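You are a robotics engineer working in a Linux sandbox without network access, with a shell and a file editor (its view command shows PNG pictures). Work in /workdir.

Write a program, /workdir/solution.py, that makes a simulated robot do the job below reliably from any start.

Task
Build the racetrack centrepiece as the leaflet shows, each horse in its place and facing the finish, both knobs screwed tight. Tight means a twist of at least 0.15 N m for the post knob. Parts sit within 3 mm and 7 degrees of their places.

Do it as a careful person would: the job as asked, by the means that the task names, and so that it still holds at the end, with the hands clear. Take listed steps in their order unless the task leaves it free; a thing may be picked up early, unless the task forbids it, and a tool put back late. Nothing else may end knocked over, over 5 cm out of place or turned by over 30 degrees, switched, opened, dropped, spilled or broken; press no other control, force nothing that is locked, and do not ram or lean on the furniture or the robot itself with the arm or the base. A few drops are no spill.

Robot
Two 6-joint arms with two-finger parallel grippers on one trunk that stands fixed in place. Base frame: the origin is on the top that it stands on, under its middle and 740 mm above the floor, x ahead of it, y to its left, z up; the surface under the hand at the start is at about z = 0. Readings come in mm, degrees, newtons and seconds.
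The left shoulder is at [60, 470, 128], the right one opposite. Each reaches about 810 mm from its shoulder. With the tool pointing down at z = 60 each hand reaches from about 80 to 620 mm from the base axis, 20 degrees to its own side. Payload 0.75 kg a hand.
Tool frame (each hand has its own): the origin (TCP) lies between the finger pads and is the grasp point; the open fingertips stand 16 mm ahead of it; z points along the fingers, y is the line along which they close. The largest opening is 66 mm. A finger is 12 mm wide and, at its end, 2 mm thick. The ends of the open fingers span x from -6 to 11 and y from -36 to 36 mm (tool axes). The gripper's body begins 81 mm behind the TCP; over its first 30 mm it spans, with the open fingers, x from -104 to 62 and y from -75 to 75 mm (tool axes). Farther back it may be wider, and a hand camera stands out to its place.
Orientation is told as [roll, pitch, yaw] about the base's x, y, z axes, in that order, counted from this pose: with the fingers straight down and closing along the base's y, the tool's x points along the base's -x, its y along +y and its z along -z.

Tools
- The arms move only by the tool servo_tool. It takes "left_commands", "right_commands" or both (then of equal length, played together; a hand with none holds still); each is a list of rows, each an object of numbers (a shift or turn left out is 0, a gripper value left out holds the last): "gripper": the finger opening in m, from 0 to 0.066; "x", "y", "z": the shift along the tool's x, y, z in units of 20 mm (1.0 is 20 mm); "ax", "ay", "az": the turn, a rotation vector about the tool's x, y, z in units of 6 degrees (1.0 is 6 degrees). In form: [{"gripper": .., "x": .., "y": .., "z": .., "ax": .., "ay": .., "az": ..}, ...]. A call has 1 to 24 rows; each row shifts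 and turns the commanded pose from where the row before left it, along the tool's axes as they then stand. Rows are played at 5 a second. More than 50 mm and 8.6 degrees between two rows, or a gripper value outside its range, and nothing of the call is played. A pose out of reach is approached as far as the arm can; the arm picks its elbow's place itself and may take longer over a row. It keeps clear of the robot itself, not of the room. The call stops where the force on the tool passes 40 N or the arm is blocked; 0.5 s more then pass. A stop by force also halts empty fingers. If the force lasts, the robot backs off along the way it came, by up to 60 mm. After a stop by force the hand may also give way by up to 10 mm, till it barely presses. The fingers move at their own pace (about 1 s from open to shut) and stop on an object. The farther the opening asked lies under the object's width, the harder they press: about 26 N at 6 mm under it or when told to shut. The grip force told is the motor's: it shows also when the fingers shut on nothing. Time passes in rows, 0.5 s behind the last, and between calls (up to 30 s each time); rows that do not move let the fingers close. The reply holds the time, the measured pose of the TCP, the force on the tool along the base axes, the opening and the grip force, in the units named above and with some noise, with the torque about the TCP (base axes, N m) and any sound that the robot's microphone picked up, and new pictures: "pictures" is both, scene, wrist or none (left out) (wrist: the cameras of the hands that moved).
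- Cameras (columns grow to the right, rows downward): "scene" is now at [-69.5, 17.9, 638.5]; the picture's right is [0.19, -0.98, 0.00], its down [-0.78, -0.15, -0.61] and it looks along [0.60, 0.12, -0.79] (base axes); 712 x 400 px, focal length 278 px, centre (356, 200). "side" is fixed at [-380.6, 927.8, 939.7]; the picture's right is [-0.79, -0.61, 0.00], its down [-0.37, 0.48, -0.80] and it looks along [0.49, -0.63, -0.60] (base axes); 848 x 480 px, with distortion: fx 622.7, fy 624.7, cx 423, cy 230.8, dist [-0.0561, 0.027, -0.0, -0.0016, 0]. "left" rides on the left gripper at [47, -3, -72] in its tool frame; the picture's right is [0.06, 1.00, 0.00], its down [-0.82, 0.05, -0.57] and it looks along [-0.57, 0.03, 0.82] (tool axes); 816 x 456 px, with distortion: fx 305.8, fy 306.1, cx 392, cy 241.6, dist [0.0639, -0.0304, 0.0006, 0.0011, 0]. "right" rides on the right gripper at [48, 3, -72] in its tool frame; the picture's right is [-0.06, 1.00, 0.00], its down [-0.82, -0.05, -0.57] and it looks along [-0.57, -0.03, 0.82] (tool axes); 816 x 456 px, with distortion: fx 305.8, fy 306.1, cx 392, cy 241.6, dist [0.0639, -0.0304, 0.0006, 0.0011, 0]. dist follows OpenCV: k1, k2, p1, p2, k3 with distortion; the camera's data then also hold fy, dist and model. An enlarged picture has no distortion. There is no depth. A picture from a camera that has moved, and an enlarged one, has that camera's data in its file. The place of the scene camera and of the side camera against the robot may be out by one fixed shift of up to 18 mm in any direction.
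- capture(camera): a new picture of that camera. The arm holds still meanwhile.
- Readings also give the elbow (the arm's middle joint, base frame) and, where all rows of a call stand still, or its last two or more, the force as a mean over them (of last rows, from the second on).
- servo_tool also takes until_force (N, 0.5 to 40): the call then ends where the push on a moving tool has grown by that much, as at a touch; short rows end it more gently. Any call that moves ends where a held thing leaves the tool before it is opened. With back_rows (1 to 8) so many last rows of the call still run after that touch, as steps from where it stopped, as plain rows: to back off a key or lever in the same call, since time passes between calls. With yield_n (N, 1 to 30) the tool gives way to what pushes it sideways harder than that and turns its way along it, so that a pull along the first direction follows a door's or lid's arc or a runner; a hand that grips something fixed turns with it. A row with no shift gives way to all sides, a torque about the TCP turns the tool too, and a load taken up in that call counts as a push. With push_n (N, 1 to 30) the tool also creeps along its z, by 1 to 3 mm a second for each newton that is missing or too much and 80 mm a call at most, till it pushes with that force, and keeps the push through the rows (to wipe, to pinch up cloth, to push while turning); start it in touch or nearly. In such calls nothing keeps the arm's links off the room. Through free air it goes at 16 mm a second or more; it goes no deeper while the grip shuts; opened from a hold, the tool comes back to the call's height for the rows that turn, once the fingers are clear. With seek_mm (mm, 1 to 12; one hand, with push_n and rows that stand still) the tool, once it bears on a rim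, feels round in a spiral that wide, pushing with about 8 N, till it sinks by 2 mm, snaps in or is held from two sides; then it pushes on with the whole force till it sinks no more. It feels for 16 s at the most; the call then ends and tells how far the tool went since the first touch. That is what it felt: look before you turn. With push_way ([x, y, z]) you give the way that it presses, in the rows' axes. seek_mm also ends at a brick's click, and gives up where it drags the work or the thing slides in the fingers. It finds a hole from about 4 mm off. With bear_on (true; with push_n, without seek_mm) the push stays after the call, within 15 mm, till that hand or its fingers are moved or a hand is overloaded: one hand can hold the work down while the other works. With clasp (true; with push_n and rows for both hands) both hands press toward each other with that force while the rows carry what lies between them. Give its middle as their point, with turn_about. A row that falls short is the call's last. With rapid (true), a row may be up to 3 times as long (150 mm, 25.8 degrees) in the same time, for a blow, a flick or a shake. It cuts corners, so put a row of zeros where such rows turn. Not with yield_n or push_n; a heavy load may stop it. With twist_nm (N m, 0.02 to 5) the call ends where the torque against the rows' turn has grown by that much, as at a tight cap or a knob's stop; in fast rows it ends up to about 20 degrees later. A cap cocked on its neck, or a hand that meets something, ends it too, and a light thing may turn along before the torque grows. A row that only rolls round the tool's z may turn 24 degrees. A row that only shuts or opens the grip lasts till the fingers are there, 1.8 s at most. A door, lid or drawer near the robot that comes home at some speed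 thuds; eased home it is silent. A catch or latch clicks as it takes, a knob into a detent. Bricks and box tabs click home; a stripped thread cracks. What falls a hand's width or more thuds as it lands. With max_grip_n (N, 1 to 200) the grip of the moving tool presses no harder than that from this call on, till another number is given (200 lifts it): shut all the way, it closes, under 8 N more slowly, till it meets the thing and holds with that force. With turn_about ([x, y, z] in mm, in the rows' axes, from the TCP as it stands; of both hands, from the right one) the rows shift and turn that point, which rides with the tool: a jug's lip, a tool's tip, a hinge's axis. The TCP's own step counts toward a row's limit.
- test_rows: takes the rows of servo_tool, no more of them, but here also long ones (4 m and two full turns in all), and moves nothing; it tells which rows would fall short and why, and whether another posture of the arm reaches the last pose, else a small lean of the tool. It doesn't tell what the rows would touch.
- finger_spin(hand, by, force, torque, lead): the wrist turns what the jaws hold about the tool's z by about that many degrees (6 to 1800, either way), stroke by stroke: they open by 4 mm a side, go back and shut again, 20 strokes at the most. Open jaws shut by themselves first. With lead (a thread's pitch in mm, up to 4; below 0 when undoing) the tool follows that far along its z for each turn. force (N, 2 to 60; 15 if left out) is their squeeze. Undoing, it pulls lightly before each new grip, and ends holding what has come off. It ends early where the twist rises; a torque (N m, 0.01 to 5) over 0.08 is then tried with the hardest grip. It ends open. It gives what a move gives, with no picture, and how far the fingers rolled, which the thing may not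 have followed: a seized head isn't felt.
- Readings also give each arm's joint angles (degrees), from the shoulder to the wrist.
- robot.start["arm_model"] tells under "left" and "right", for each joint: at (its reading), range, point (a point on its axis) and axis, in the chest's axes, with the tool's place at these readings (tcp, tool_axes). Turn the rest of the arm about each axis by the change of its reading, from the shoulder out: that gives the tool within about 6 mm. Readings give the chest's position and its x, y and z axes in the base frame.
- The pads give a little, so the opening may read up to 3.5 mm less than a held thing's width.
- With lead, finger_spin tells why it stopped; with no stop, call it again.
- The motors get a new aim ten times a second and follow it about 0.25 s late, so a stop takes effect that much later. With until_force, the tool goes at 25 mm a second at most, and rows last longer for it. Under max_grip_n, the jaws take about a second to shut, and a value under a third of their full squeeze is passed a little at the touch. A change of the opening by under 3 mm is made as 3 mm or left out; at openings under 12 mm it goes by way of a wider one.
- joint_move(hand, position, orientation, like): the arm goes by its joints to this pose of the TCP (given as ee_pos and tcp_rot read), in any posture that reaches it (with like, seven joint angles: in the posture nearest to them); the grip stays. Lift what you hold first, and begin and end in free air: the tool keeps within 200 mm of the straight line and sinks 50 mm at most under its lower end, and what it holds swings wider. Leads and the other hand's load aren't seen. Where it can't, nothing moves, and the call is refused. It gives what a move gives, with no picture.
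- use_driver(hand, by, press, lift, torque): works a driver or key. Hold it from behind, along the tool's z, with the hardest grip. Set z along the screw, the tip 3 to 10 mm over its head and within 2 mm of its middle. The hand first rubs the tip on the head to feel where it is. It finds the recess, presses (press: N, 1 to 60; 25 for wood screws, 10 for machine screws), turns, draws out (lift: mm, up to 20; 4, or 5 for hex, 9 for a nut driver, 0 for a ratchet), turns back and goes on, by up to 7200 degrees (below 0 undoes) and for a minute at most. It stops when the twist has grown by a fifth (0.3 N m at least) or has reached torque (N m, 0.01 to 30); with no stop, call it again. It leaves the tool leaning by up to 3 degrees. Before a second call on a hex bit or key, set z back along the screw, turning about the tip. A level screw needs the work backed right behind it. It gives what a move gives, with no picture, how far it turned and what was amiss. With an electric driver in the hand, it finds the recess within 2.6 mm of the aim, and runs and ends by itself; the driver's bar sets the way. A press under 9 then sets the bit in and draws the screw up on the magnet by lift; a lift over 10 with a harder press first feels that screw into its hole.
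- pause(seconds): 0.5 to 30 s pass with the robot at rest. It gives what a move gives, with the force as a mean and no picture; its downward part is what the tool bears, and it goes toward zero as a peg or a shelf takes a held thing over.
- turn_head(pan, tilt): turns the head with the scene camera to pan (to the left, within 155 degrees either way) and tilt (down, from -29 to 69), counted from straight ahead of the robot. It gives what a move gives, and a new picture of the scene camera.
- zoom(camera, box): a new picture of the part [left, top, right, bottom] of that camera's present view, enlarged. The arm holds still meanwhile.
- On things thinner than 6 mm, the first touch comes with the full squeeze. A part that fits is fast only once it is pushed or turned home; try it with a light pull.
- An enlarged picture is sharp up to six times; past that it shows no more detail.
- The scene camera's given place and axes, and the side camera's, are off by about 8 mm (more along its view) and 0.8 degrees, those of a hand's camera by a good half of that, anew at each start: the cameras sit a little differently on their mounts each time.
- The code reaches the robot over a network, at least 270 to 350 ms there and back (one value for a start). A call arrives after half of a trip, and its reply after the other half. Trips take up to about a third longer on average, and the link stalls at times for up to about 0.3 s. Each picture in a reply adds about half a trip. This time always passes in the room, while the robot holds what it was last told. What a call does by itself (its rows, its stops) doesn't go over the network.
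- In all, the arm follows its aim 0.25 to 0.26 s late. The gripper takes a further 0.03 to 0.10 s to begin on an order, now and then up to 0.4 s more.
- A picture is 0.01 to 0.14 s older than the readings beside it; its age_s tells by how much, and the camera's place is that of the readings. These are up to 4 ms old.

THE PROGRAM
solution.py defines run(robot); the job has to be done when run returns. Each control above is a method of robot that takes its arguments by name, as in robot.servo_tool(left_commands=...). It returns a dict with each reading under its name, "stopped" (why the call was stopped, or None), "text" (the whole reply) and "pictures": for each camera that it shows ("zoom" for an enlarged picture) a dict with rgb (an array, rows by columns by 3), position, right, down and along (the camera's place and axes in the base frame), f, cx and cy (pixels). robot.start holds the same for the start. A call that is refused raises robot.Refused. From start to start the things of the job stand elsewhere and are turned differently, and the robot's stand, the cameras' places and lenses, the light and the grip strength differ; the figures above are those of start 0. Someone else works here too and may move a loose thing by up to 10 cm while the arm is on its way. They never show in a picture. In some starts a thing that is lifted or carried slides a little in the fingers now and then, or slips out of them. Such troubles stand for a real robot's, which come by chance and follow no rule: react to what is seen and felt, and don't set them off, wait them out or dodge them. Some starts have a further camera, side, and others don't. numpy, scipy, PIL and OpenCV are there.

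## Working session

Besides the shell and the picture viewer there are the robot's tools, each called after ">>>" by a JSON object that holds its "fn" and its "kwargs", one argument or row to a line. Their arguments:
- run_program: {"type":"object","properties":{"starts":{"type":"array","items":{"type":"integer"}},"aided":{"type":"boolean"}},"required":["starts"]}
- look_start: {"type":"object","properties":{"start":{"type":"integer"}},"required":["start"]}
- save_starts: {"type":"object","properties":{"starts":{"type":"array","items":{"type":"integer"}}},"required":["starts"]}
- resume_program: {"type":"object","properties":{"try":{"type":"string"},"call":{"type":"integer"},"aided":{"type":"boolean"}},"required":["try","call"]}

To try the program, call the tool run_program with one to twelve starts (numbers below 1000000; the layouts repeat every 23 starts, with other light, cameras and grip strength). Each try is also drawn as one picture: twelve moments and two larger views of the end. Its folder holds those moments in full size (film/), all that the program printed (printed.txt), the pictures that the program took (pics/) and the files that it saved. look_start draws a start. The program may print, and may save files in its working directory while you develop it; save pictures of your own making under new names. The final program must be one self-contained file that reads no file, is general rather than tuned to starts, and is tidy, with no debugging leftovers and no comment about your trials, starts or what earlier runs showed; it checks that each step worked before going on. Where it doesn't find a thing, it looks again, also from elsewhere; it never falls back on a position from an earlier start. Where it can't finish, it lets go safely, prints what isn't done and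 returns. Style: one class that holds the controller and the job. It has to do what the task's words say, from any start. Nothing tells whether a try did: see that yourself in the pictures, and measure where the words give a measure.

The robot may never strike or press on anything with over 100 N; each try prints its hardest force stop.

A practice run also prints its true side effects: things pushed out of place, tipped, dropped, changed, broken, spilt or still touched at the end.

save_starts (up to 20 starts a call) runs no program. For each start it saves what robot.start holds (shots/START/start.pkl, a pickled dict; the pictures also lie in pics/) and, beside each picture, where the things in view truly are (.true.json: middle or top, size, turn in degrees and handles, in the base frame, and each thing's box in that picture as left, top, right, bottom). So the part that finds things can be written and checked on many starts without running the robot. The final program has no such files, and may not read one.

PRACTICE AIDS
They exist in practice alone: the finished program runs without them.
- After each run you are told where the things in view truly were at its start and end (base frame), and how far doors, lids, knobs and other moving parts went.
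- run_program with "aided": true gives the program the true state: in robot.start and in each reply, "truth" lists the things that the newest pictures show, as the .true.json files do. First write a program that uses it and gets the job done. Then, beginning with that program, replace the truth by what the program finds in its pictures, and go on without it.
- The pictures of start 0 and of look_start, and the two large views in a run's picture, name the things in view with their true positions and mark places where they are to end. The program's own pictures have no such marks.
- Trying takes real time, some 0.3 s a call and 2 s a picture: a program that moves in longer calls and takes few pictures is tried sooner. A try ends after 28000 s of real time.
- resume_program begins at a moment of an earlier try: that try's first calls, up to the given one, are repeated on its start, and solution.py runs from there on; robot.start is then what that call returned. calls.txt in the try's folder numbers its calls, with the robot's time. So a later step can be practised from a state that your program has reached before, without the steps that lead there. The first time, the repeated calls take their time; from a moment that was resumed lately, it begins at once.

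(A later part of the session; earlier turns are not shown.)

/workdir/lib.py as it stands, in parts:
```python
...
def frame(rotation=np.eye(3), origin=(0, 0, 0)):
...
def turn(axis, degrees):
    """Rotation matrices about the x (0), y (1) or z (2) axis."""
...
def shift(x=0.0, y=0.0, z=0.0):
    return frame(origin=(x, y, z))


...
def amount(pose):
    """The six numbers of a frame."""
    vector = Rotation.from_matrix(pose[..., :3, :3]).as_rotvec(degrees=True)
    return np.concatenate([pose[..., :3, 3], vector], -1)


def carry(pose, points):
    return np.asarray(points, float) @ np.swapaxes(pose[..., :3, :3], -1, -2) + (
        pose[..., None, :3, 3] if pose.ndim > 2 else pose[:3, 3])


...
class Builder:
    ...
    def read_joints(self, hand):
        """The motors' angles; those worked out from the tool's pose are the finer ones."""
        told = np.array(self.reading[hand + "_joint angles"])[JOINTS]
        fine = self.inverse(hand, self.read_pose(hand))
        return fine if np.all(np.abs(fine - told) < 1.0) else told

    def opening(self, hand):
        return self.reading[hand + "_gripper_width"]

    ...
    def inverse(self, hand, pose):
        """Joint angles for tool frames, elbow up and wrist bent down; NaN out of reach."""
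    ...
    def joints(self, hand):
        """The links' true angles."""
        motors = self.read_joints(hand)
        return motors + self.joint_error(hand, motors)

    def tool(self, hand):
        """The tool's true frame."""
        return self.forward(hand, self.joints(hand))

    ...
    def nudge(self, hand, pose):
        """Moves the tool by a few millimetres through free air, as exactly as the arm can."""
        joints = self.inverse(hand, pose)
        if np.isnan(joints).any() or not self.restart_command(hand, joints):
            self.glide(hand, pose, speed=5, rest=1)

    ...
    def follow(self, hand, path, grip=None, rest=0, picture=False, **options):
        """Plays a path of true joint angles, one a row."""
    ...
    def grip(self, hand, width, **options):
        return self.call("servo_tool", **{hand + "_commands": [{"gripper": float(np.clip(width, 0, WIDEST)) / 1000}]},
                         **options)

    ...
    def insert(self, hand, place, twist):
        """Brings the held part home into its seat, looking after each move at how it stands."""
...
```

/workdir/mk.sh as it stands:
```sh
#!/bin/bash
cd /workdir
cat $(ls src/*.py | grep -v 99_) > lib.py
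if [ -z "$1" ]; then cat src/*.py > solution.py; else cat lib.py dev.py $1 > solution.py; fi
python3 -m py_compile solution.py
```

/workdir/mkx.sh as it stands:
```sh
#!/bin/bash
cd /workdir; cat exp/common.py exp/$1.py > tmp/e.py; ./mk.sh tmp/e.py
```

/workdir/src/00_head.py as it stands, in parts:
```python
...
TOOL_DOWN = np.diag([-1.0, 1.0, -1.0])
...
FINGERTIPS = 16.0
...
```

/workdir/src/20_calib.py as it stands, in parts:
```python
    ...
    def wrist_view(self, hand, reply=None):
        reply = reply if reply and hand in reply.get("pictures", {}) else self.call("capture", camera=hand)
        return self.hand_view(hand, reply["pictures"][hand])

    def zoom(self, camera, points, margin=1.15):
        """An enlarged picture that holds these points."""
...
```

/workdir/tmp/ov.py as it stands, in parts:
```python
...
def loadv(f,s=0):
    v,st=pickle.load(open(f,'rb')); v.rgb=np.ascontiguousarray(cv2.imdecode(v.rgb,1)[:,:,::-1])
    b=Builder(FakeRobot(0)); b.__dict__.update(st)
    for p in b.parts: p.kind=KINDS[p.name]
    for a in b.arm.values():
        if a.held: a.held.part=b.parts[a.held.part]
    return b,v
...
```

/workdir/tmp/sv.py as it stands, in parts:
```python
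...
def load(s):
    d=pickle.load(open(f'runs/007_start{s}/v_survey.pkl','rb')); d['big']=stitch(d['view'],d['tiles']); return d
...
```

```bash
cd /workdir && cat src/60_move.py
```

```text
    # ------------------------------------------------------------ taking a part

    def opening_for(self, hand, part, tool, width):
        """As wide an opening round a part as the things next to it allow."""
        world = self.world(hand, [part], other_parked=True)
        joints = self.inverse(hand, np.array([tool, tool @ shift(z=-15)]))
        rooms = [self.clearances(hand, world, joints, width + extra)[:, 1].min() for extra in (24, 20, 16, 12)]
        return min(width + 24 - 4 * int(np.argmax(np.minimum(rooms, 5) - 0.1 * np.arange(4))), WIDEST)

    def look_at(self, part, views):
        """Brings a resting part's pose up to date from fresh views; tells whether it is still there."""
        looks = [(view, self.screens(view, [part])) for view in views]
        lying = abs(part.pose[2, 2]) < 0.99
        fit = self.fit_resting(part.kind, part.pose, looks, 3.5, passes=4)
        print(f"  look {part.name} {fit.score:.2f} {fit.share:.2f}", amount(inv(part.pose) @ fit.pose))  #D
        if fit.score < 0.55 or lying:
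            fits = self.search(part.kind, views, part.pose[:3, 3], 45, [part], [fit.pose])
            print("  search", *['%.2f %s' % (f.worth, amount(inv(part.pose) @ f.pose).round()) for f in fits[:2]])  #D
            if fits[0].worth < 0.5:
                return False
            fit = fits[0]
        part.pose = fit.pose
        return True

    def settle_on(self, hand, tool, spots, tolerance, tries):
        """Nudges the hand until spots in its frame stand, seen from above, where a tool frame has them."""
        for attempt in range(tries + 1):
            gap = carry(self.tool(hand), spots) - carry(tool, spots)
            miss, height = norm(gap[:, :2], axis=1).max(), gap[:, 2].mean()
            print("  settle", gap.mean(0), "%.2f" % miss)  #D
            if attempt == tries or (miss < tolerance and abs(height) < 2.5):
                return
            self.nudge(hand, tool)

    def close_on(self, hand, part, tool, width):
        """Runs the open fingers in to a tool frame on a part and shuts them."""
        opening = self.opening(hand)
        above = tool @ shift(z=-0.55 * APPROACH)
        path = np.r_[self.line(hand, self.tool(hand), above), self.line(hand, above, tool)]
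        self.swing(hand, *path, speed=14, spin=4, rest=1)
        if (inv(tool) @ self.tool(hand))[2, 3] < -5:
            self.back_off(hand)
            raise Trouble(f"the fingers landed on the {part.name}", lost=part)
        self.settle_on(hand, tool, [(0, 0, 12)], 1.6, 2)
        slack = amount(inv(self.tool(hand)) @ tool) * (1, 0, 1, 0, 1, 0)
        self.grip(hand, 0)
        print("  grip %.1f of %.0f" % (self.opening(hand), width))  #D
        if not width - 6.5 < self.opening(hand) < width + 3:
            self.grip(hand, opening)
            self.back_off(hand)
            raise Trouble(f"the {part.name} was missed", lost=part)
        self.arm[hand].held = Record(part=part, in_hand=motion(slack) @ inv(tool) @ part.pose, width=width)
        part.pose, part.plugged = None, False

    def pick(self, plan):
        """Takes a part as planned, unless a look at it shows that the plan no longer fits."""
        hand, part = plan.hand, plan.part
        grasp = inv(part.pose) @ plan.tool
        opening = self.opening_for(hand, part, plan.tool, plan.width)
        self.travel(hand, self.inverse(hand, plan.tool @ shift(z=-APPROACH)), opening)
        if not self.look_at(part, [self.wrist_view(hand)]):
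            raise Trouble(f"the {part.name} is not where it was", lost=part)
        variants = part.pose @ part.kind.symmetry @ grasp
        changes = norm(amount(inv(plan.tool) @ variants), axis=1)
        tool = variants[changes.argmin()]
        cost = self.hold_costs(hand, self.world(hand, [part]), tool[None], np.array([plan.width]), plan.lift, 0.7)
        if changes.min() < 18 and np.isfinite(cost[0]):
            self.close_on(hand, part, tool, plan.width)
            self.glide(hand, shift(z=plan.lift + HOVER) @ tool)
            self.fit_held(hand, [self.wrist_view(hand)])

    def hand_over(self, hand, move):
        """Passes the held part to the other hand."""
        held, other = self.arm[hand].held, OTHER[hand]
        part = held.part
        self.travel(hand, move.posture)
        self.fit_held(hand, [self.wrist_view(hand)])
        part.pose = self.tool(hand) @ held.in_hand
        try:
            self.travel(other, self.inverse(other, part.pose @ move.taker @ shift(z=-APPROACH)), move.width + HANDOVER_SLACK)
            view = self.wrist_view(other)
            self.check_hold(hand)
            looks = [(view, self.screens(view, [part]))]
            fit = max((fit_shape(part.kind.shape, part.pose @ shift(*aside), looks, (3, 3, 3, 1.5, 1.5, 1.5), passes=4)
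                       for aside in np.r_[np.zeros((1, 3)), 6 * np.eye(3), -6 * np.eye(3)]), key=lambda fit: fit.score)
            print("  taker %.2f" % fit.score, fit.scores, amount(inv(part.pose @ move.taker) @ fit.pose @ move.taker), fit.spread)  #D
            part.pose = fit.pose
            self.close_on(other, part, part.pose @ move.taker, move.width)
        finally:
            part.pose = None
        self.release(hand, held.width + HANDOVER_SLACK)
        self.check_hold(other)
        self.park(hand)
        self.fit_held(other, [self.wrist_view(other)])

    def back_off(self, hand, **options):
        return self.glide(hand, self.tool(hand) @ shift(z=-APPROACH), speed=18, **options)

    # ------------------------------------------------------------ setting a part down

    def landmarks(self, near):
        """What can be seen of the board, and of what is built on it, round a point."""
        built = [(part.kind.shape, part.pose) for part in self.parts
                 if part.plugged and norm((part.pose[:3, 3] - near)[:2]) < 110]
        return [(GRASS, self.board), (MOUTHS, self.board)] + built

    def follow_board(self, view, near):
        """Keeps up with the board, should it have been nudged."""
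        looks = [(view, self.screens(view))]
        fit = max((fit_together(self.landmarks(near), looks, (slack, slack, 0, 0, 0, slack / 5), shift(*near), 4, 400)
                   for slack in (1.5, 5)), key=lambda fit: fit.score)
        print("  board", fit.scores, amount(shift(*-near) @ fit.move @ shift(*near)))  #D
        move = fit.move if fit.score > 0.35 else np.eye(4)
        self.board = move @ self.board
        for part in self.parts:
            if part.plugged:
                part.pose = move @ part.pose

    def view_error(self, view, near, slack):
        """The motion that takes the board to where a hand's camera finds it."""
        fit = fit_together(self.landmarks(near), [(view, self.screens(view))], (slack, slack, 1.0, 0.2, 0.2, 0.3),
                           shift(*near), 4, 500)
        print("  error", fit.scores, amount(shift(*-near) @ fit.move @ shift(*near)), fit.spread[:3])  #D
        return fit.move if fit.score > 0.3 else np.eye(4)

    def views_round(self, hand, points, on_board):
        """Views of some points from this hand, the head and the other hand, and where this hand finds the board."""
        wrist, scene, watch = self.wrist_view(hand), self.zoom("scene", points), self.zoom(OTHER[hand], points)
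        error = np.eye(4)
        if on_board:
            near = np.r_[points.mean(0)[:2], self.board[2, 3]]
            self.follow_board(scene, near)
            error = self.view_error(wrist, near, 1.5)
            scene.pose, watch.pose = error @ scene.pose, error @ inv(self.view_error(watch, near, 3.0)) @ watch.pose
        return [wrist, scene, watch], error

    def fit_held(self, hand, views):
        """Measures how the part sits in the fingers, between which it may have slid or swung."""
        held, tool = self.arm[hand].held, self.tool(hand)
        looks = [(view, self.screens(view, [held.part])) for view in views]
        shape, pivot = held.part.kind.shape, tool @ shift(z=10)
        fits = [fit_shape(shape, pivot @ motion(slip) @ shift(z=-10) @ held.in_hand, looks, (3, 1, 3, 2, 4, 1), pivot, passes=4)
                for slip in SLIPS]
        fit = max(fits, key=lambda fit: fit.score - 0.01 * (fit is not fits[0]))
        print("  held %.2f" % fit.score, fit.scores, amount(inv(pivot) @ fit.pose @ inv(tool @ held.in_hand) @ pivot), fit.spread)  #D
        far = fit_shape(shape, fit.pose, looks[1:], (0.8, 0.8, 0.5, 0, 0, 0), passes=2)  #D
        print("    far", far.scores, (far.pose - fit.pose)[:3, 3], far.spread[:3])  #D
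        held.in_hand = inv(tool) @ fit.pose

    def sight(self, hand, place, twist):
        """Measures the held part afresh; gives the pose that it has to reach, as this hand finds it."""
        held = self.arm[hand].held
        part = held.part
        part.pose = self.tool(hand) @ held.in_hand
        points = np.concatenate([carry(pose, part.kind.shape.corners) for pose in (part.pose, self.pose_of(place))])
        views, held.error = self.views_round(hand, points, place.plugged)
        part.pose = None
        self.check_hold(hand)
        self.fit_held(hand, views)
        return held.error @ self.pose_of(place) @ twist

    def feet_off(self, hand, target):
        """How far the held part's feet are from a pose: the worst miss sideways, the least and the greatest height."""
        held = self.arm[hand].held
        gap = carry(self.tool(hand) @ held.in_hand, held.part.kind.feet) - carry(target, held.part.kind.feet)
        return norm(gap[:, :2], axis=1).max(), gap[:, 2].min(), gap[:, 2].max()

    def dip(self, hand, place, target, attempt):
        """Lines the held part up just over its seat and lowers it a little way in; later attempts aim round about."""
        held = self.arm[hand].held
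        lowest = self.feet_off(hand, target)[1]
        if lowest < place.lift + 2:
            self.glide(hand, shift(z=place.lift + 4 - lowest) @ self.tool(hand), speed=6)
        aside = turn(2, 137.5 * attempt) @ (0.3 * np.sqrt(max(attempt - 1, 0)), 0, 0)
        above = shift(*aside[:2], place.lift + 2.5) @ target @ inv(held.in_hand)
        if norm(amount(inv(self.tool(hand)) @ above)) > 16:
            self.glide(hand, shift(z=5) @ above, speed=8)
        self.nudge(hand, above)
        self.settle_on(hand, above, carry(held.in_hand, held.part.kind.feet), 0.5 if held.part.name == "post" else 0.9, 3)
        self.glide(hand, shift(z=-7) @ above, speed=3.5, rest=1)
        print("  dip", (self.tool(hand) @ held.in_hand - target)[:3, 3], self.reading[hand + "_force"])  #D

    def insert(self, hand, place, twist):
        """Brings the held part home into its seat, looking after each move at how it stands."""
        held = self.arm[hand].held
        dips = pushes = 0
        while dips < 10:
            target = self.sight(hand, place, twist)
            miss, _, height = self.feet_off(hand, target)
            print("  [%d] OFF miss %.2f height %.2f" % (self.ncall, miss, height), amount(inv(target) @ self.tool(hand) @ held.in_hand))  #D
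            if place.screwed and dips:  #D
                return target  #D
            if height > place.lift - 2 or miss > 3:
                self.dip(hand, place, target, dips)
                dips, pushes = dips + 1, 0
            elif height < 1.2 or pushes == 2:
                return target
            else:
                pushes += 1
                self.glide(hand, shift(z=-2.5 * pushes) @ target @ inv(held.in_hand), speed=5, rest=1)
                print("  push", (self.tool(hand) @ held.in_hand - target)[:3, 3], self.reading[hand + "_force"])  #D
        raise Trouble(f"the {held.part.name} does not go in")

    def release(self, hand, opening):
        self.arm[hand].held = None
        self.grip(hand, opening)
        self.back_off(hand, rest=1)

    def put(self, hand, place, twist):
        """Sets the held part at a place and checks that it sits there."""
        held = self.arm[hand].held
        part = held.part
        self.travel(hand, self.inverse(hand, shift(z=place.lift + HOVER) @ self.pose_of(place) @ twist @ inv(held.in_hand)))
        if place.plugged:
            target = self.insert(hand, place, twist)
        else:
            target = self.sight(hand, place, twist)
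            self.glide(hand, shift(z=-2) @ target @ inv(held.in_hand), speed=5, rest=1)
        if place.screwed:
            self.screw(hand, target)
        self.release(hand, self.opening_for(hand, part, self.tool(hand), held.width) - 4)
        part.pose = self.pose_of(place) @ twist
        views, error = self.views_round(hand, carry(part.pose, part.kind.shape.corners), place.plugged)
        part.pose = self.pose_of(place) @ twist
        looks = [(view, self.screens(view, [part])) for view in views]
        fit = fit_shape(part.kind.shape, error @ part.pose, looks, (1.5, 1.5, 2, 2, 2, 1.5), passes=4)
        off = amount(inv(error @ part.pose) @ fit.pose)
        print("  put %.2f" % fit.score, fit.scores, off)  #D
        if fit.score < 0.4 or (place.plugged and (norm(off[:3]) > 4 or norm(off[3:5]) > 6)):
            raise Trouble(f"the {part.name} does not sit", lost=part)
        part.plugged = place.plugged

    def screw(self, hand, target):
        self.checkpoint("knob%d" % self.ncall)  #D
        print(self.reading["text"][-400:])  #D
        for _ in range(4):  #D
            before = self.tool(hand)  #D
            reply = self.call("finger_spin", hand=hand, by=1080, lead=1.5, torque=0.25)  #D
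            print("SPIN", amount(inv(before) @ self.tool(hand)), reply["t"], reply["stopped"], [l for l in reply["text"].split("\n") if not l.startswith(("left_", "right_", "chest", "head"))], [t for t in reply.get("truth", []) if "knob" in t["name"]])  #D
        self.restart_command(hand, self.joints(hand))  #D
```

```bash
cd /workdir && ls runs && grep -n "SPIN" runs/015_start29/log.txt | cut -c1-900 && sed -n '/CHECKPOINT knob317/,/SPIN/p' runs/015_start29/log.txt | cut -c1-400 | head -20; cat runs/015_start29/printed.txt | tail -30 | cut -c1-400
```

```text
002_start0
003_start0
004_start0
004_start3
005_start0
006_start0
006_start2
006_start5
006_start8
007_start23
007_start24
007_start25
007_start26
007_start27
007_start28
007_start29
007_start30
007_start31
007_start32
007_start33
007_start34
008_start23
008_start32
009_start0
009_start1
009_start4
010_start0
010_start4
011_start0
011_start24
011_start31
011_start4
011_start6
012_start0
012_start4
013_start24
013_start27
013_start29
013_start31
014_start29
015_start29
34:SPIN [ 0.39 -1.12  4.25 -0.01  0.03 97.75] 353.3 the grip shut on nothing ['t: 353.3', 'heard: thud', 'fingers rolled: 130.0', 'strokes: 2', 'stopped: the grip shut on nothing'] [{'name': 'post knob', 'centre': [409.0, -156.0, 36.0], 'size': [25.0, 25.0, 31.0], 'yaw': -10.0, 'tilt': 162, 'foot_top_z': [16.0, 55.0]}]
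36:SPIN [-0.  0.  0.  0.  0. -0.] 355.6 the jaws are shut, and hold nothing ['t: 355.6', 'fingers rolled: 0.0', 'strokes: 0', 'stopped: the jaws are shut, and hold nothing'] [{'name': 'post knob', 'centre': [409.0, -156.0, 36.0], 'size': [25.0, 25.0, 31.0], 'yaw': -10.0, 'tilt': 162, 'foot_top_z': [16.0, 55.0]}]
38:SPIN [-0.  0.  0.  0.  0. -0.] 357.9 the jaws are shut, and hold nothing ['t: 357.9', 'fingers rolled: 0.0', 'strokes: 0', 'stopped: the jaws are shut, and hold nothing'] [{'name': 'post knob', 'centre': [409.0, -156.0, 36.0], 'size': [25.0, 25.0, 31.0], 'yaw': -10.0, 'tilt': 162, 'foot_top_z': [16.0, 55.0]}]
40:SPIN [-0.  0.  0.  0.  0. -0.] 360.1 the jaws are shut, and hold nothing ['t: 360.1', 'fingers rolled: 0.0', 'strokes: 0', 'stopped: the jaws are shut, and hold nothing'] [{'name': 'post knob', 'centre': [409.0, -156.0, 36.0], 'size': [25.0, 25.0, 31.0], 'yaw': -10.0, 'tilt': 162, 'foot_top_z': [16.0, 55.0]}]
85:SPIN [  0.97  -1.17  -1.48   1.33  -0.13 127.25] 468.9 the grip shut on nothing ['t: 468.9', 'heard: thud', 'fingers rolled: 130.0', 'strokes: 2', 'stopped: the grip shut on nothing'] [{'name': 'post knob', 'centre': [411.0, -163.0, 36.0], 'size': [25.0, 25.0, 31.0], 'yaw': -8.0, 'tilt': 161, 'foot_top_z': [16.0, 55.0]}]
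87:SPIN [-0.  0.  0.  0. -0.  0.] 471.1 the jaws are shut, and hold nothing ['t: 471.1', 'fingers rolled: 0.0', 'strokes: 0', 'stopped: the jaws are shut, and hold nothing'] [{'name': 'post knob', 'centre': [411.0, -163.0, 36.0], 'size': [25.0, 25.0, 31.0], 'yaw': -8.0, 'tilt': 161, 'foot_top_z': [16.0, 55.0]}]
89:SPIN [-0.  0.  0.  0. -0.  0.] 473.4 the jaws are shut, and hold nothing ['t: 473.4', 'fingers rolled: 0.0', 'strokes: 0', 'stopped: the jaws are shut, and hold nothing'] [{'name': 'post knob', 'centre': [411.0, -163.0, 36.0], 'size': [25.0, 25.0, 31.0], 'yaw': -8.0, 'tilt': 161, 'foot_top_z': [16.0, 55.0]}]
91:SPIN [-0.  0.  0.  0. -0.  0.] 475.7 the jaws are shut, and hold nothing ['t: 475.7', 'fingers rolled: 0.0', 'strokes: 0', 'stopped: the jaws are shut, and hold nothing'] [{'name': 'post knob', 'centre': [411.0, -163.0, 36.0], 'size': [25.0, 25.0, 31.0], 'yaw': -8.0, 'tilt': 161, 'foot_top_z': [16.0, 55.0]}]
130:SPIN [  1.71   2.07  -9.52   1.35  -0.17 138.6 ] 630.3 None ['t: 630.3', 'fingers rolled: 557.0', 'strokes: 6'] [{'name': 'post knob', 'centre': [411.0, -163.0, 36.0], 'size': [25.0, 25.0, 31.0], 'yaw': -8.0, 'tilt': 161, 'foot_top_z': [16.0, 55.0]}]
132:SPIN [ -0.13  -2.32  -5.92  -0.27   0.1  -64.24] 689.6 the grip shut on nothing ['t: 689.6', 'fingers rolled: 530.0', 'strokes: 4', 'stopped: the grip shut on nothing'] [{'name': 'post knob', 'centre': [411.0, -163.0, 36.0], 'size': [25.0, 25.0, 31.0], 'yaw': -8.0, 'tilt': 161, 'foot_top_z': [16.0, 55.0]}]
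134:SPIN [ 0.  0.  0.  0. -0.  0.] 691.9 the jaws are shut, and hold nothing ['t: 691.9', 'fingers rolled: 0.0', 'strokes: 0', 'stopped: the jaws are shut, and hold nothing'] [{'name': 'post knob', 'centre': [411.0, -163.0, 36.0], 'size': [25.0, 25.0, 31.0], 'yaw': -8.0, 'tilt': 161, 'foot_top_z': [16.0, 55.0]}]
136:SPIN [ 0.  0.  0.  0. -0.  0.] 694.1 the jaws are shut, and hold nothing ['t: 694.1', 'fingers rolled: 0.0', 'strokes: 0', 'stopped: the jaws are shut, and hold nothing'] [{'name': 'post knob', 'centre': [411.0, -163.0, 36.0], 'size': [25.0, 25.0, 31.0], 'yaw': -8.0, 'tilt': 161, 'foot_top_z': [16.0, 55.0]}]
CHECKPOINT knob317 call 317 t 543.0
6.02 times; it has an f, cx and cy of its own
SPIN [  1.71   2.07  -9.52   1.35  -0.17 138.6 ] 630.3 None ['t: 630.3', 'fingers rolled: 557.0', 'strokes: 6'] [{'name': 'post knob', 'centre': [411.0, -163.0, 36.0], 'size': [25.0, 25.0, 31.0], 'yaw': -8.0, 'tilt': 161, 'foot_top_z': [16.0, 55.0]}]
CRASH n(b)
         ~~~~^^^
  File "solution.py", line 1848, in main
    for step in STEPS[15:]: b.do_step(step)
                            ~~~~~~~~~^^^^^^
  File "solution.py", line 1765, in do_step
    raise Trouble(f"the {step[0]} is not in its place")
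<run_path>.Trouble: the knob is not in its place
```

```bash
cd /workdir && ls runs/015_start29 && sed -n 312,330p runs/015_start29/calls.txt | cut -c1-300; cat tmp/t15.py; cat tmp/ov.py
```

```text
calls.txt
film
film.png
log.pkl
log.txt
pics
printed.txt
solution.py
state_knob196.pkl
state_knob264.pkl
state_knob317.pkl
v
312 539.3 s zoom
313 541.4 s joint_move
314 543.0 s servo_tool
315 543.3 s capture
316 543.7 s zoom
317 544.1 s zoom
318 630.3 s finger_spin
319 689.6 s finger_spin
320 691.9 s finger_spin
321 694.1 s finger_spin
322 695.1 s joint_move
323 696.7 s servo_tool
324 698.9 s servo_tool
325 699.1 s capture
326 699.5 s zoom
327 700.0 s zoom
import sys,glob; sys.path.insert(0,'tmp')
from ov import *
ims=[]
for a in sys.argv[1:]:
    run,n=a.split(':'); f=glob.glob(f'runs/{run}/v/{int(n):04d}_*.pkl')[0]
    b,v=loadv(f); H,W=v.rgb.shape[:2]
    it=[(MOUTHS,b.board)]+[(a.held.part.kind.shape,b.tool(h)@a.held.in_hand,(0,255,255),1) for h,a in b.arm.items() if a.held]
    it+=[(p.kind.shape,p.pose,(255,0,255),1) for p in b.parts if p.pose is not None and not any(a.held and a.held.part is p for a in b.arm.values()) and carry(inv(v.pose),p.pose[:3,3])[2]>30]
    ims.append(draw(v,it,b.screens(v),box=np.array([0,0,W,H]),size=(660,370),count=200))
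mont(ims,'tmp/a.png',min(3,len(ims)))
import sys; sys.path.insert(0,'tmp'); sys.path.insert(0,'.')
from sv import *
def draw(view,items,screens=(),box=None,scale=1,gain=1,pad=14,count=320,size=None):
    """items: (shape,pose[,colour]); crop round the first item unless box given"""
    if box is None:
        px=project(view,carry(items[0][1],items[0][0].corners)); lo=px.min(0)-pad; hi=px.max(0)+pad
        H,W=view.rgb.shape[:2]; box=np.r_[np.clip(lo,0,(W-8,H-8)),np.clip(hi,8,(W,H))].astype(int)
    if size: scale=min(size[0]/(box[2]-box[0]),size[1]/(box[3]-box[1]))
    im=view.rgb[box[1]:box[3],box[0]:box[2],::-1]
    if gain!=1: im=(255*np.clip(im/255*gain,0,1)**0.8).astype(np.uint8)
    im=cv2.resize(im,None,fx=scale,fy=scale,interpolation=cv2.INTER_CUBIC)
    for it in items:
        o=outline(it[0],it[1],view,screens if len(it)<4 else (),count)
        for p in (project(view,o.points)-box[:2]+.5)*scale-.5: cv2.circle(im,(int(round(p[0])),int(round(p[1]))),0 if scale<2.5 else 1,it[2] if len(it)>2 else (255,255,0),-1)
    return im
NAMES={'track fence':'fence','finish post':'post','finish banner':'banner','rose bush':'bush','podium':'podium','gold trophy':'trophy','post knob':'knob'}
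def kname(t): return NAMES.get(t['name'],t['name'].replace('race',''))
def tpose(t):
    k=KINDS[kname(t)]
    return frame(turn(2,t['yaw'])@turn(1,t['tilt']),t['centre'])@shift(*-k.shape.middle)
class FakeRobot:
    def __init__(s,n): s.start=pickle.load(open(f'shots/{n}/start.pkl','rb'))
def offline(s):
    b=Builder(FakeRobot(s%23)); st=pickle.load(open(f'runs/007_start{s}/state_cal.pkl','rb')); b.__dict__.update(st)
    log=pickle.load(open(f'runs/007_start{s}/log.pkl','rb'))
    for c,kw,r in log: b.reading.update(r)
    b.parts=[]; b.trays=[]; b.bench=b.board.copy(); b.leaflet=b.board@shift(-160,175,-18)
    d=pickle.load(open(f'runs/007_start{s}/v_survey.pkl','rb')); over=d['view']
    H,W=over.rgb.shape[:2]; xs=np.round(np.linspace(0,W,4)).astype(int); ys=np.round(np.linspace(0,H,4)).astype(int)
    for k,t in enumerate(d['tiles']):
        j,i=divmod(k,3); g=over.rgb[ys[j]:ys[j+1],xs[i]:xs[i+1]].mean((0,1))/t.rgb.mean((0,1)); t.rgb=(t.rgb*g).clip(0,255).astype(np.uint8)
    return b,stitch(over,d['tiles'])
def loadv(f,s=0):
    v,st=pickle.load(open(f,'rb')); v.rgb=np.ascontiguousarray(cv2.imdecode(v.rgb,1)[:,:,::-1])
    b=Builder(FakeRobot(0)); b.__dict__.update(st)
    for p in b.parts: p.kind=KINDS[p.name]
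    for a in b.arm.values():
        if a.held: a.held.part=b.parts[a.held.part]
    return b,v
def moves(run):
    """(call no, hand, control, kw, aim, motors, reading) for each move"""
    b=Builder(FakeRobot(0)); out=[]
    for n,(c,kw,r) in enumerate(pickle.load(open(f'{run}/log.pkl','rb')),1):
        b.reading.update(r)
        for h in HANDS:
            if c in('servo_tool','joint_move') and (h+'_commands' in kw or kw.get('hand')==h): out.append((n,h,c,kw,r['aim'][h],b.read_joints(h),r))
    return out
```

```bash
cd /workdir && python3 - <<'E'
import sys; sys.path.insert(0,'tmp')
from ov import *
b,v=loadv('runs/015_start29/v/0315_right.pkl')
a=b.arm['right']; print(a.limits, a.hand, a.upper, a.fore, a.side, b.joints('right'))
print(amount(a.held.in_hand), amount(inv(a.held.in_hand)))
E
cat > exp/e12.py <<'E'
RESUME='/workdir/runs/015_start29/state_knob317.pkl'
def main(b):
    h='right'; held=b.arm[h].held; part=held.part
    def info(tag):
        T=b.tool(h); r=b.reading
        lag=b.inverse(h,b.arm[h].command)-b.read_joints(h)
        print(b.ncall,tag,'t',r['t'],'pos',T[:3,3]-axis[:3,3],'q6 %.1f'%b.joints(h)[5],'lag',lag,'F',r[h+'_force'],'Mz %.3f'%(np.array(r[h+'_torque'])@T[:3,2]),'open',b.opening(h),r['stopped'])
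    knob=b.tool(h)@held.in_hand
    axis=shift(*knob[:3,3])
    grasp=inv(axis)@b.tool(h)
    info('start')
    pts=carry(knob,part.kind.shape.corners); pts=np.r_[pts,pts-(0,0,25)]
    done=0
    def tool_at(angle,drop,g): return shift(z=-drop)@axis@frame(turn(2,-angle))@g
    q6=b.joints(h)[5]; side=b.arm[h].side
    ang=0; g=grasp
    for k in range(9):
        # forward in pieces
        tight=False
        while side*b.joints(h)[5]<140:
            angs=ang+np.arange(1,9)*8.0
            path=b.inverse(h,np.array([tool_at(a,(done+a-ang)/360*1.5+0.5,g) for a in angs]))
            r=b.follow(h,path,rest=2,twist_nm=0.2)
            done+=64; ang+=64; info('turn %d'%done)
            if r['stopped']: tight=True; print(r['text'][-500:]); break
        b.arm[h].held=None
        b.grip(h,36); info('open')
        b.wrist_view(h); b.zoom('scene',pts); b.zoom('left',pts)
        if tight and k>=7: break
        g=shift(z=20)@frame(TOOL_DOWN)@shift(z=6-FINGERTIPS)
        # find start angle
        angs=np.arange(0,360,4.0); qs=b.inverse(h,np.array([tool_at(a,0,g) for a in angs]))
        now=angs[np.argmin(np.abs(qs[:,5]-b.joints(h)[5]))]; ang=now-(side*b.joints(h)[5]+130)
        drop=min(done/360*1.5,5)
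        b.follow(h,b.inverse(h,np.array([tool_at(a,drop,g) for a in np.linspace(now,ang,36)[1:]])),rest=1)
        info('back')
        b.nudge(h,tool_at(ang,drop,g)); info('nudged')
        b.grip(h,0); info('shut')
E
./mkx.sh e12
```

```text
[[-175. -104.    2. -175. -105. -175.]
 [ 175.   70.  178.  175.  126.  175.]] 199.72005407569867 305.8893427368793 300.02933189939944 1.0 [42.19 18.85 77.09 -0.33 85.29 29.04]
[  1.13  -0.2   26.37 126.6  126.54   0.22] [   0.48   -1.5    26.35 -126.6  -126.54   -0.22]
```

>>> {"fn": "resume_program", "kwargs": {
  "try": "015_start29",
  "call": 317,
  "aided": true
}}

```text
start 29: the program ran to its end; ended at 583 s after 16 calls; force stops 0; side effects: rt knob1 is still touched; picture: runs/016_start29/film.png
truly, at the start (base frame, mm): track fence middle [172.0, 322.0, 30.0], turned -125.0 degrees; track fence middle [213.0, 294.0, 30.0], turned -125.0 degrees; track fence middle [254.0, 265.0, 30.0], turned -125.0 degrees; track fence middle [295.0, 236.0, 30.0], turned -125.0 degrees; red racehorse middle [315.0, -324.0, 38.0], turned -92.0 degrees; blue racehorse middle [215.0, -320.0, 38.0], turned -92.0 degrees; yellow racehorse middle [365.0, -326.0, 38.0], turned -92.0 degrees; purple racehorse middle [265.0, -322.0, 38.0], turned -92.0 degrees; finish post middle [250.0, 390.0, 73.0], turned -125.0 degrees; finish post middle [315.0, 344.0, 73.0], turned -125.0 degrees; finish banner middle [578.0, -354.0, 13.0], turned 115.0 degrees; rose bush middle [97.0, -266.0, 26.0], turned 48.0 degrees; rose bush middle [437.0, -307.0, 26.0], turned 124.0 degrees; podium middle [467.0, -391.0, 16.0], turned 17.0 degrees; gold trophy middle [451.0, 443.0, 21.0], turned 110.0 degrees; post knob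 middle [537.0, 362.0, 12.0], turned 128.0 degrees
truly, at the end (base frame, mm): track fence middle [172.0, 322.0, 30.0], turned -125.0 degrees; track fence middle [213.0, 294.0, 30.0], turned -125.0 degrees; track fence middle [254.0, 265.0, 30.0], turned -125.0 degrees; track fence middle [295.0, 236.0, 30.0], turned -125.0 degrees; red racehorse middle [315.0, -324.0, 38.0], turned -92.0 degrees; blue racehorse middle [215.0, -320.0, 38.0], turned -92.0 degrees; yellow racehorse middle [365.0, -326.0, 38.0], turned -92.0 degrees; purple racehorse middle [265.0, -322.0, 38.0], turned -92.0 degrees; finish post middle [218.0, -165.0, 75.0], turned 177.0 degrees; finish post middle [388.0, -172.0, 75.0], turned -6.0 degrees; finish banner middle [303.0, -168.0, 118.0], turned 177.0 degrees; rose bush middle [97.0, -266.0, 26.0], turned 48.0 degrees; rose bush middle [437.0, -307.0, 26.0], turned 124.0 degrees; podium middle [467.0, -391.0, 16.0], turned 17.0 degrees; gold trophy middle [451.0, 443.0, 21.0], turned 110.0 degrees; post knob middle [411.0, -163.0, 36.0], turned -8.0 degrees
CRASH last):
  File "solution.py", line 1820, in run
    try: main(b)
         ~~~~^^^
  File "solution.py", line 1868, in main
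    r=b.follow(h,path,rest=2,twist_nm=0.2)
  File "solution.py", line 852, in follow
    raise Trouble(f"the {hand} arm fell short")
<run_path>.Trouble: the right arm fell short
```

```bash
cd /workdir && cut -c1-330 runs/016_start29/log.txt | head -40; python3 - <<'E'
import pickle
L=pickle.load(open('/workdir/runs/016_start29/log.pkl','rb'))
for c,kw,r in L[-3:]: print(c, r['text'][:100], [l for l in r['text'].split('\n') if 'reach' in l or 'joint' in l])
E
```

```text
317 start t 544.1 pos [ 1.2   0.87 27.09] q6 29.1 lag [ 0.03 -0.15  0.13  0.35 -0.4  -0.02] F [-0.6, -0.9, 8.5] Mz -0.018 open 22.8 None
318 turn 64 t 547.6 pos [ 1.32 -1.22 26.84] q6 92.3 lag [-0.08 -2.11 -0.11  0.13 -0.03  0.15] F [5.5, 5.2, 2.1] Mz -0.068 open 22.8 None
319 turn 128 t 550.6 pos [ 0.43 -1.84 26.72] q6 155.8 lag [ 0.09 -2.24  0.14 -0.33 -0.22  0.57] F [5.8, 4.6, 1.6] Mz -0.037 open 22.8 None
320 open t 551.8 pos [ 0.43 -2.73 25.64] q6 156.2 lag [ 0.08 -2.13 -0.22 -0.12  0.06  0.15] F [5.0, 4.9, 0.6] Mz 0.004 open 35.8 None
325 back t 562.0 pos [ 0.7   0.38 28.98] q6 -128.1 lag [ 0.05 -0.42 -0.44  0.1   0.06 -0.17] F [-4.7, -4.4, -2.3] Mz 0.021 open 35.8 None
326 nudged t 563.0 pos [-0.19  0.06 29.07] q6 -128.0 lag [-0.27 -2.37  0.12  0.4  -0.28 -0.17] F [5.5, 5.8, 0.6] Mz -0.010 open 35.8 None
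327 shut t 564.2 pos [-0.08 -0.76 29.16] q6 -128.1 lag [-0.09 -2.22 -0.09  0.19 -0.14 -0.07] F [4.9, 4.9, 1.5] Mz 0.030 open 22.8 None
328 turn 192 t 567.2 pos [-0.01  1.57 29.17] q6 -64.1 lag [ 0.02 -0.36 -0.37  0.04 -0.39  0.26] F [-1.7, -2.3, 1.5] Mz -0.070 open 22.8 None
329 turn 256 t 570.1 pos [-0.19  0.05 29.07] q6 -0.3 lag [-0.15 -2.2   0.06 -0.11 -0.18  0.43] F [4.4, 5.2, -0.4] Mz -0.040 open 22.8 None
330 turn 320 t 574.7 pos [ 0.    0.46 28.97] q6 64.0 lag [-0.08 -0.16 -0.18 -0.2  -0.05  0.16] F [-3.1, -2.2, -0.2] Mz -0.020 open 22.8 None
331 turn 384 t 578.5 pos [ 0.11 -0.04 28.78] q6 128.0 lag [ 0.05 -1.11  0.06  0.02 -0.13  0.1 ] F [3.1, 2.2, 1.4] Mz -0.030 open 22.8 None
NOTE 332 right hand out of reach, approached as far as the arm can: row 8 (row 8: joint 6 at its end (1 is at the shoulder); short by 1.0 mm and 4.0 degrees)
Traceback (most recent call last):
  File "solution.py", line 1820, in run
    try: main(b)
         ~~~~^^^
  File "solution.py", line 1868, in main
    r=b.follow(h,path,rest=2,twist_nm=0.2)
  File "solution.py", line 852, in follow
    raise Trouble(f"the {hand} arm fell short")
<run_path>.Trouble: the right arm fell short
real 79 cpu 1
servo_tool t: 578.5
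left_ee_pos: [330.7, 472.8, 276.6]
left_tcp_rot: [-0.9, -14.6, -91.7]
left_force: [-0.4, 1. ['left_joint angles: [-10.9, -14.5, 0.0, 97.5, 14.2, 100.7, -100.5]', 'right_joint angles: [41.5, 17.4, 0.0, 78.8, 1.1, 84.9, 124.0]', "right joints allow a turn about the tool's z of: [50.0, -300.0]"]
servo_tool t: 582.1
left_ee_pos: [330.7, 472.8, 276.6]
left_tcp_rot: [-0.9, -14.6, -91.7]
left_force: [0.2, 0.2 ['left_joint angles: [-10.9, -14.5, 0.0, 97.5, 14.2, 100.7, -100.5]', 'right_joint angles: [41.5, 17.6, 0.0, 78.6, 1.1, 85.3, 172.9]', 'right hand out of reach, approached as far as the arm can: row 8 (row 8: joint 6 at its end (1 is at the shoulder); short by 1.0 mm and 4.0 degrees)', "right joints allow a turn about the tool's z of: [0.0, -350.0]"]
joint_move t: 583.1
left_ee_pos: [330.7, 472.8, 276.6]
left_tcp_rot: [-0.9, -14.6, -91.7]
left_force: [0.8, 0.8 ['left_joint angles: [-10.9, -14.5, 0.0, 97.5, 14.2, 100.7, -100.5]', 'right_joint angles: [41.5, 17.6, 0.0, 78.6, 1.1, 85.3, 172.8]']
```

```bash
cd /workdir && sed -i 's/while side\*b.joints(h)\[5\]<140:/while side*b.joints(h)[5]<100:/; s/ang=now-(side\*b.joints(h)\[5\]+130)/ang=now-(side*b.joints(h)[5]+150)/' exp/e12.py && sed -i 's/if tight and k>=7: break/stops=globals().get("stops",0)+tight; globals()["stops"]=stops\n        if stops>=3: break/' exp/e12.py && sed -i 's/g=shift(z=20)@frame(TOOL_DOWN)@shift(z=6-FINGERTIPS)/g=shift(z=19)@frame(TOOL_DOWN)@shift(z=6-FINGERTIPS)/' exp/e12.py && ./mkx.sh e12
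```

```text
(no output)
```

>>> {"fn": "resume_program", "kwargs": {
  "try": "015_start29",
  "call": 317,
  "aided": true
}}

```text
start 29: the program ran to its end; ended at 787 s after 108 calls; force stops 0; side effects: rt knob1 is still touched; picture: runs/017_start29/film.png
truly, at the start (base frame, mm): track fence middle [172.0, 322.0, 30.0], turned -125.0 degrees; track fence middle [213.0, 294.0, 30.0], turned -125.0 degrees; track fence middle [254.0, 265.0, 30.0], turned -125.0 degrees; track fence middle [295.0, 236.0, 30.0], turned -125.0 degrees; red racehorse middle [315.0, -324.0, 38.0], turned -92.0 degrees; blue racehorse middle [215.0, -320.0, 38.0], turned -92.0 degrees; yellow racehorse middle [365.0, -326.0, 38.0], turned -92.0 degrees; purple racehorse middle [265.0, -322.0, 38.0], turned -92.0 degrees; finish post middle [250.0, 390.0, 73.0], turned -125.0 degrees; finish post middle [315.0, 344.0, 73.0], turned -125.0 degrees; finish banner middle [578.0, -354.0, 13.0], turned 115.0 degrees; rose bush middle [97.0, -266.0, 26.0], turned 48.0 degrees; rose bush middle [437.0, -307.0, 26.0], turned 124.0 degrees; podium middle [467.0, -391.0, 16.0], turned 17.0 degrees; gold trophy middle [451.0, 443.0, 21.0], turned 110.0 degrees; post knob middle [537.0, 362.0, 12.0], turned 128.0 degrees
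truly, at the end (base frame, mm): track fence middle [172.0, 322.0, 30.0], turned -125.0 degrees; track fence middle [213.0, 294.0, 30.0], turned -125.0 degrees; track fence middle [254.0, 265.0, 30.0], turned -125.0 degrees; track fence middle [295.0, 236.0, 30.0], turned -125.0 degrees; red racehorse middle [315.0, -324.0, 38.0], turned -92.0 degrees; blue racehorse middle [215.0, -320.0, 38.0], turned -92.0 degrees; yellow racehorse middle [365.0, -326.0, 38.0], turned -92.0 degrees; purple racehorse middle [265.0, -322.0, 38.0], turned -92.0 degrees; finish post middle [218.0, -165.0, 75.0], turned 177.0 degrees; finish post middle [388.0, -172.0, 75.0], turned -6.0 degrees; finish banner middle [303.0, -169.0, 118.0], turned 177.0 degrees; rose bush middle [97.0, -266.0, 26.0], turned 48.0 degrees; rose bush middle [437.0, -307.0, 26.0], turned 124.0 degrees; podium middle [467.0, -391.0, 16.0], turned 17.0 degrees; gold trophy middle [451.0, 443.0, 21.0], turned 110.0 degrees; post knob middle [411.0, -163.0, 36.0], turned -8.0 degrees
```

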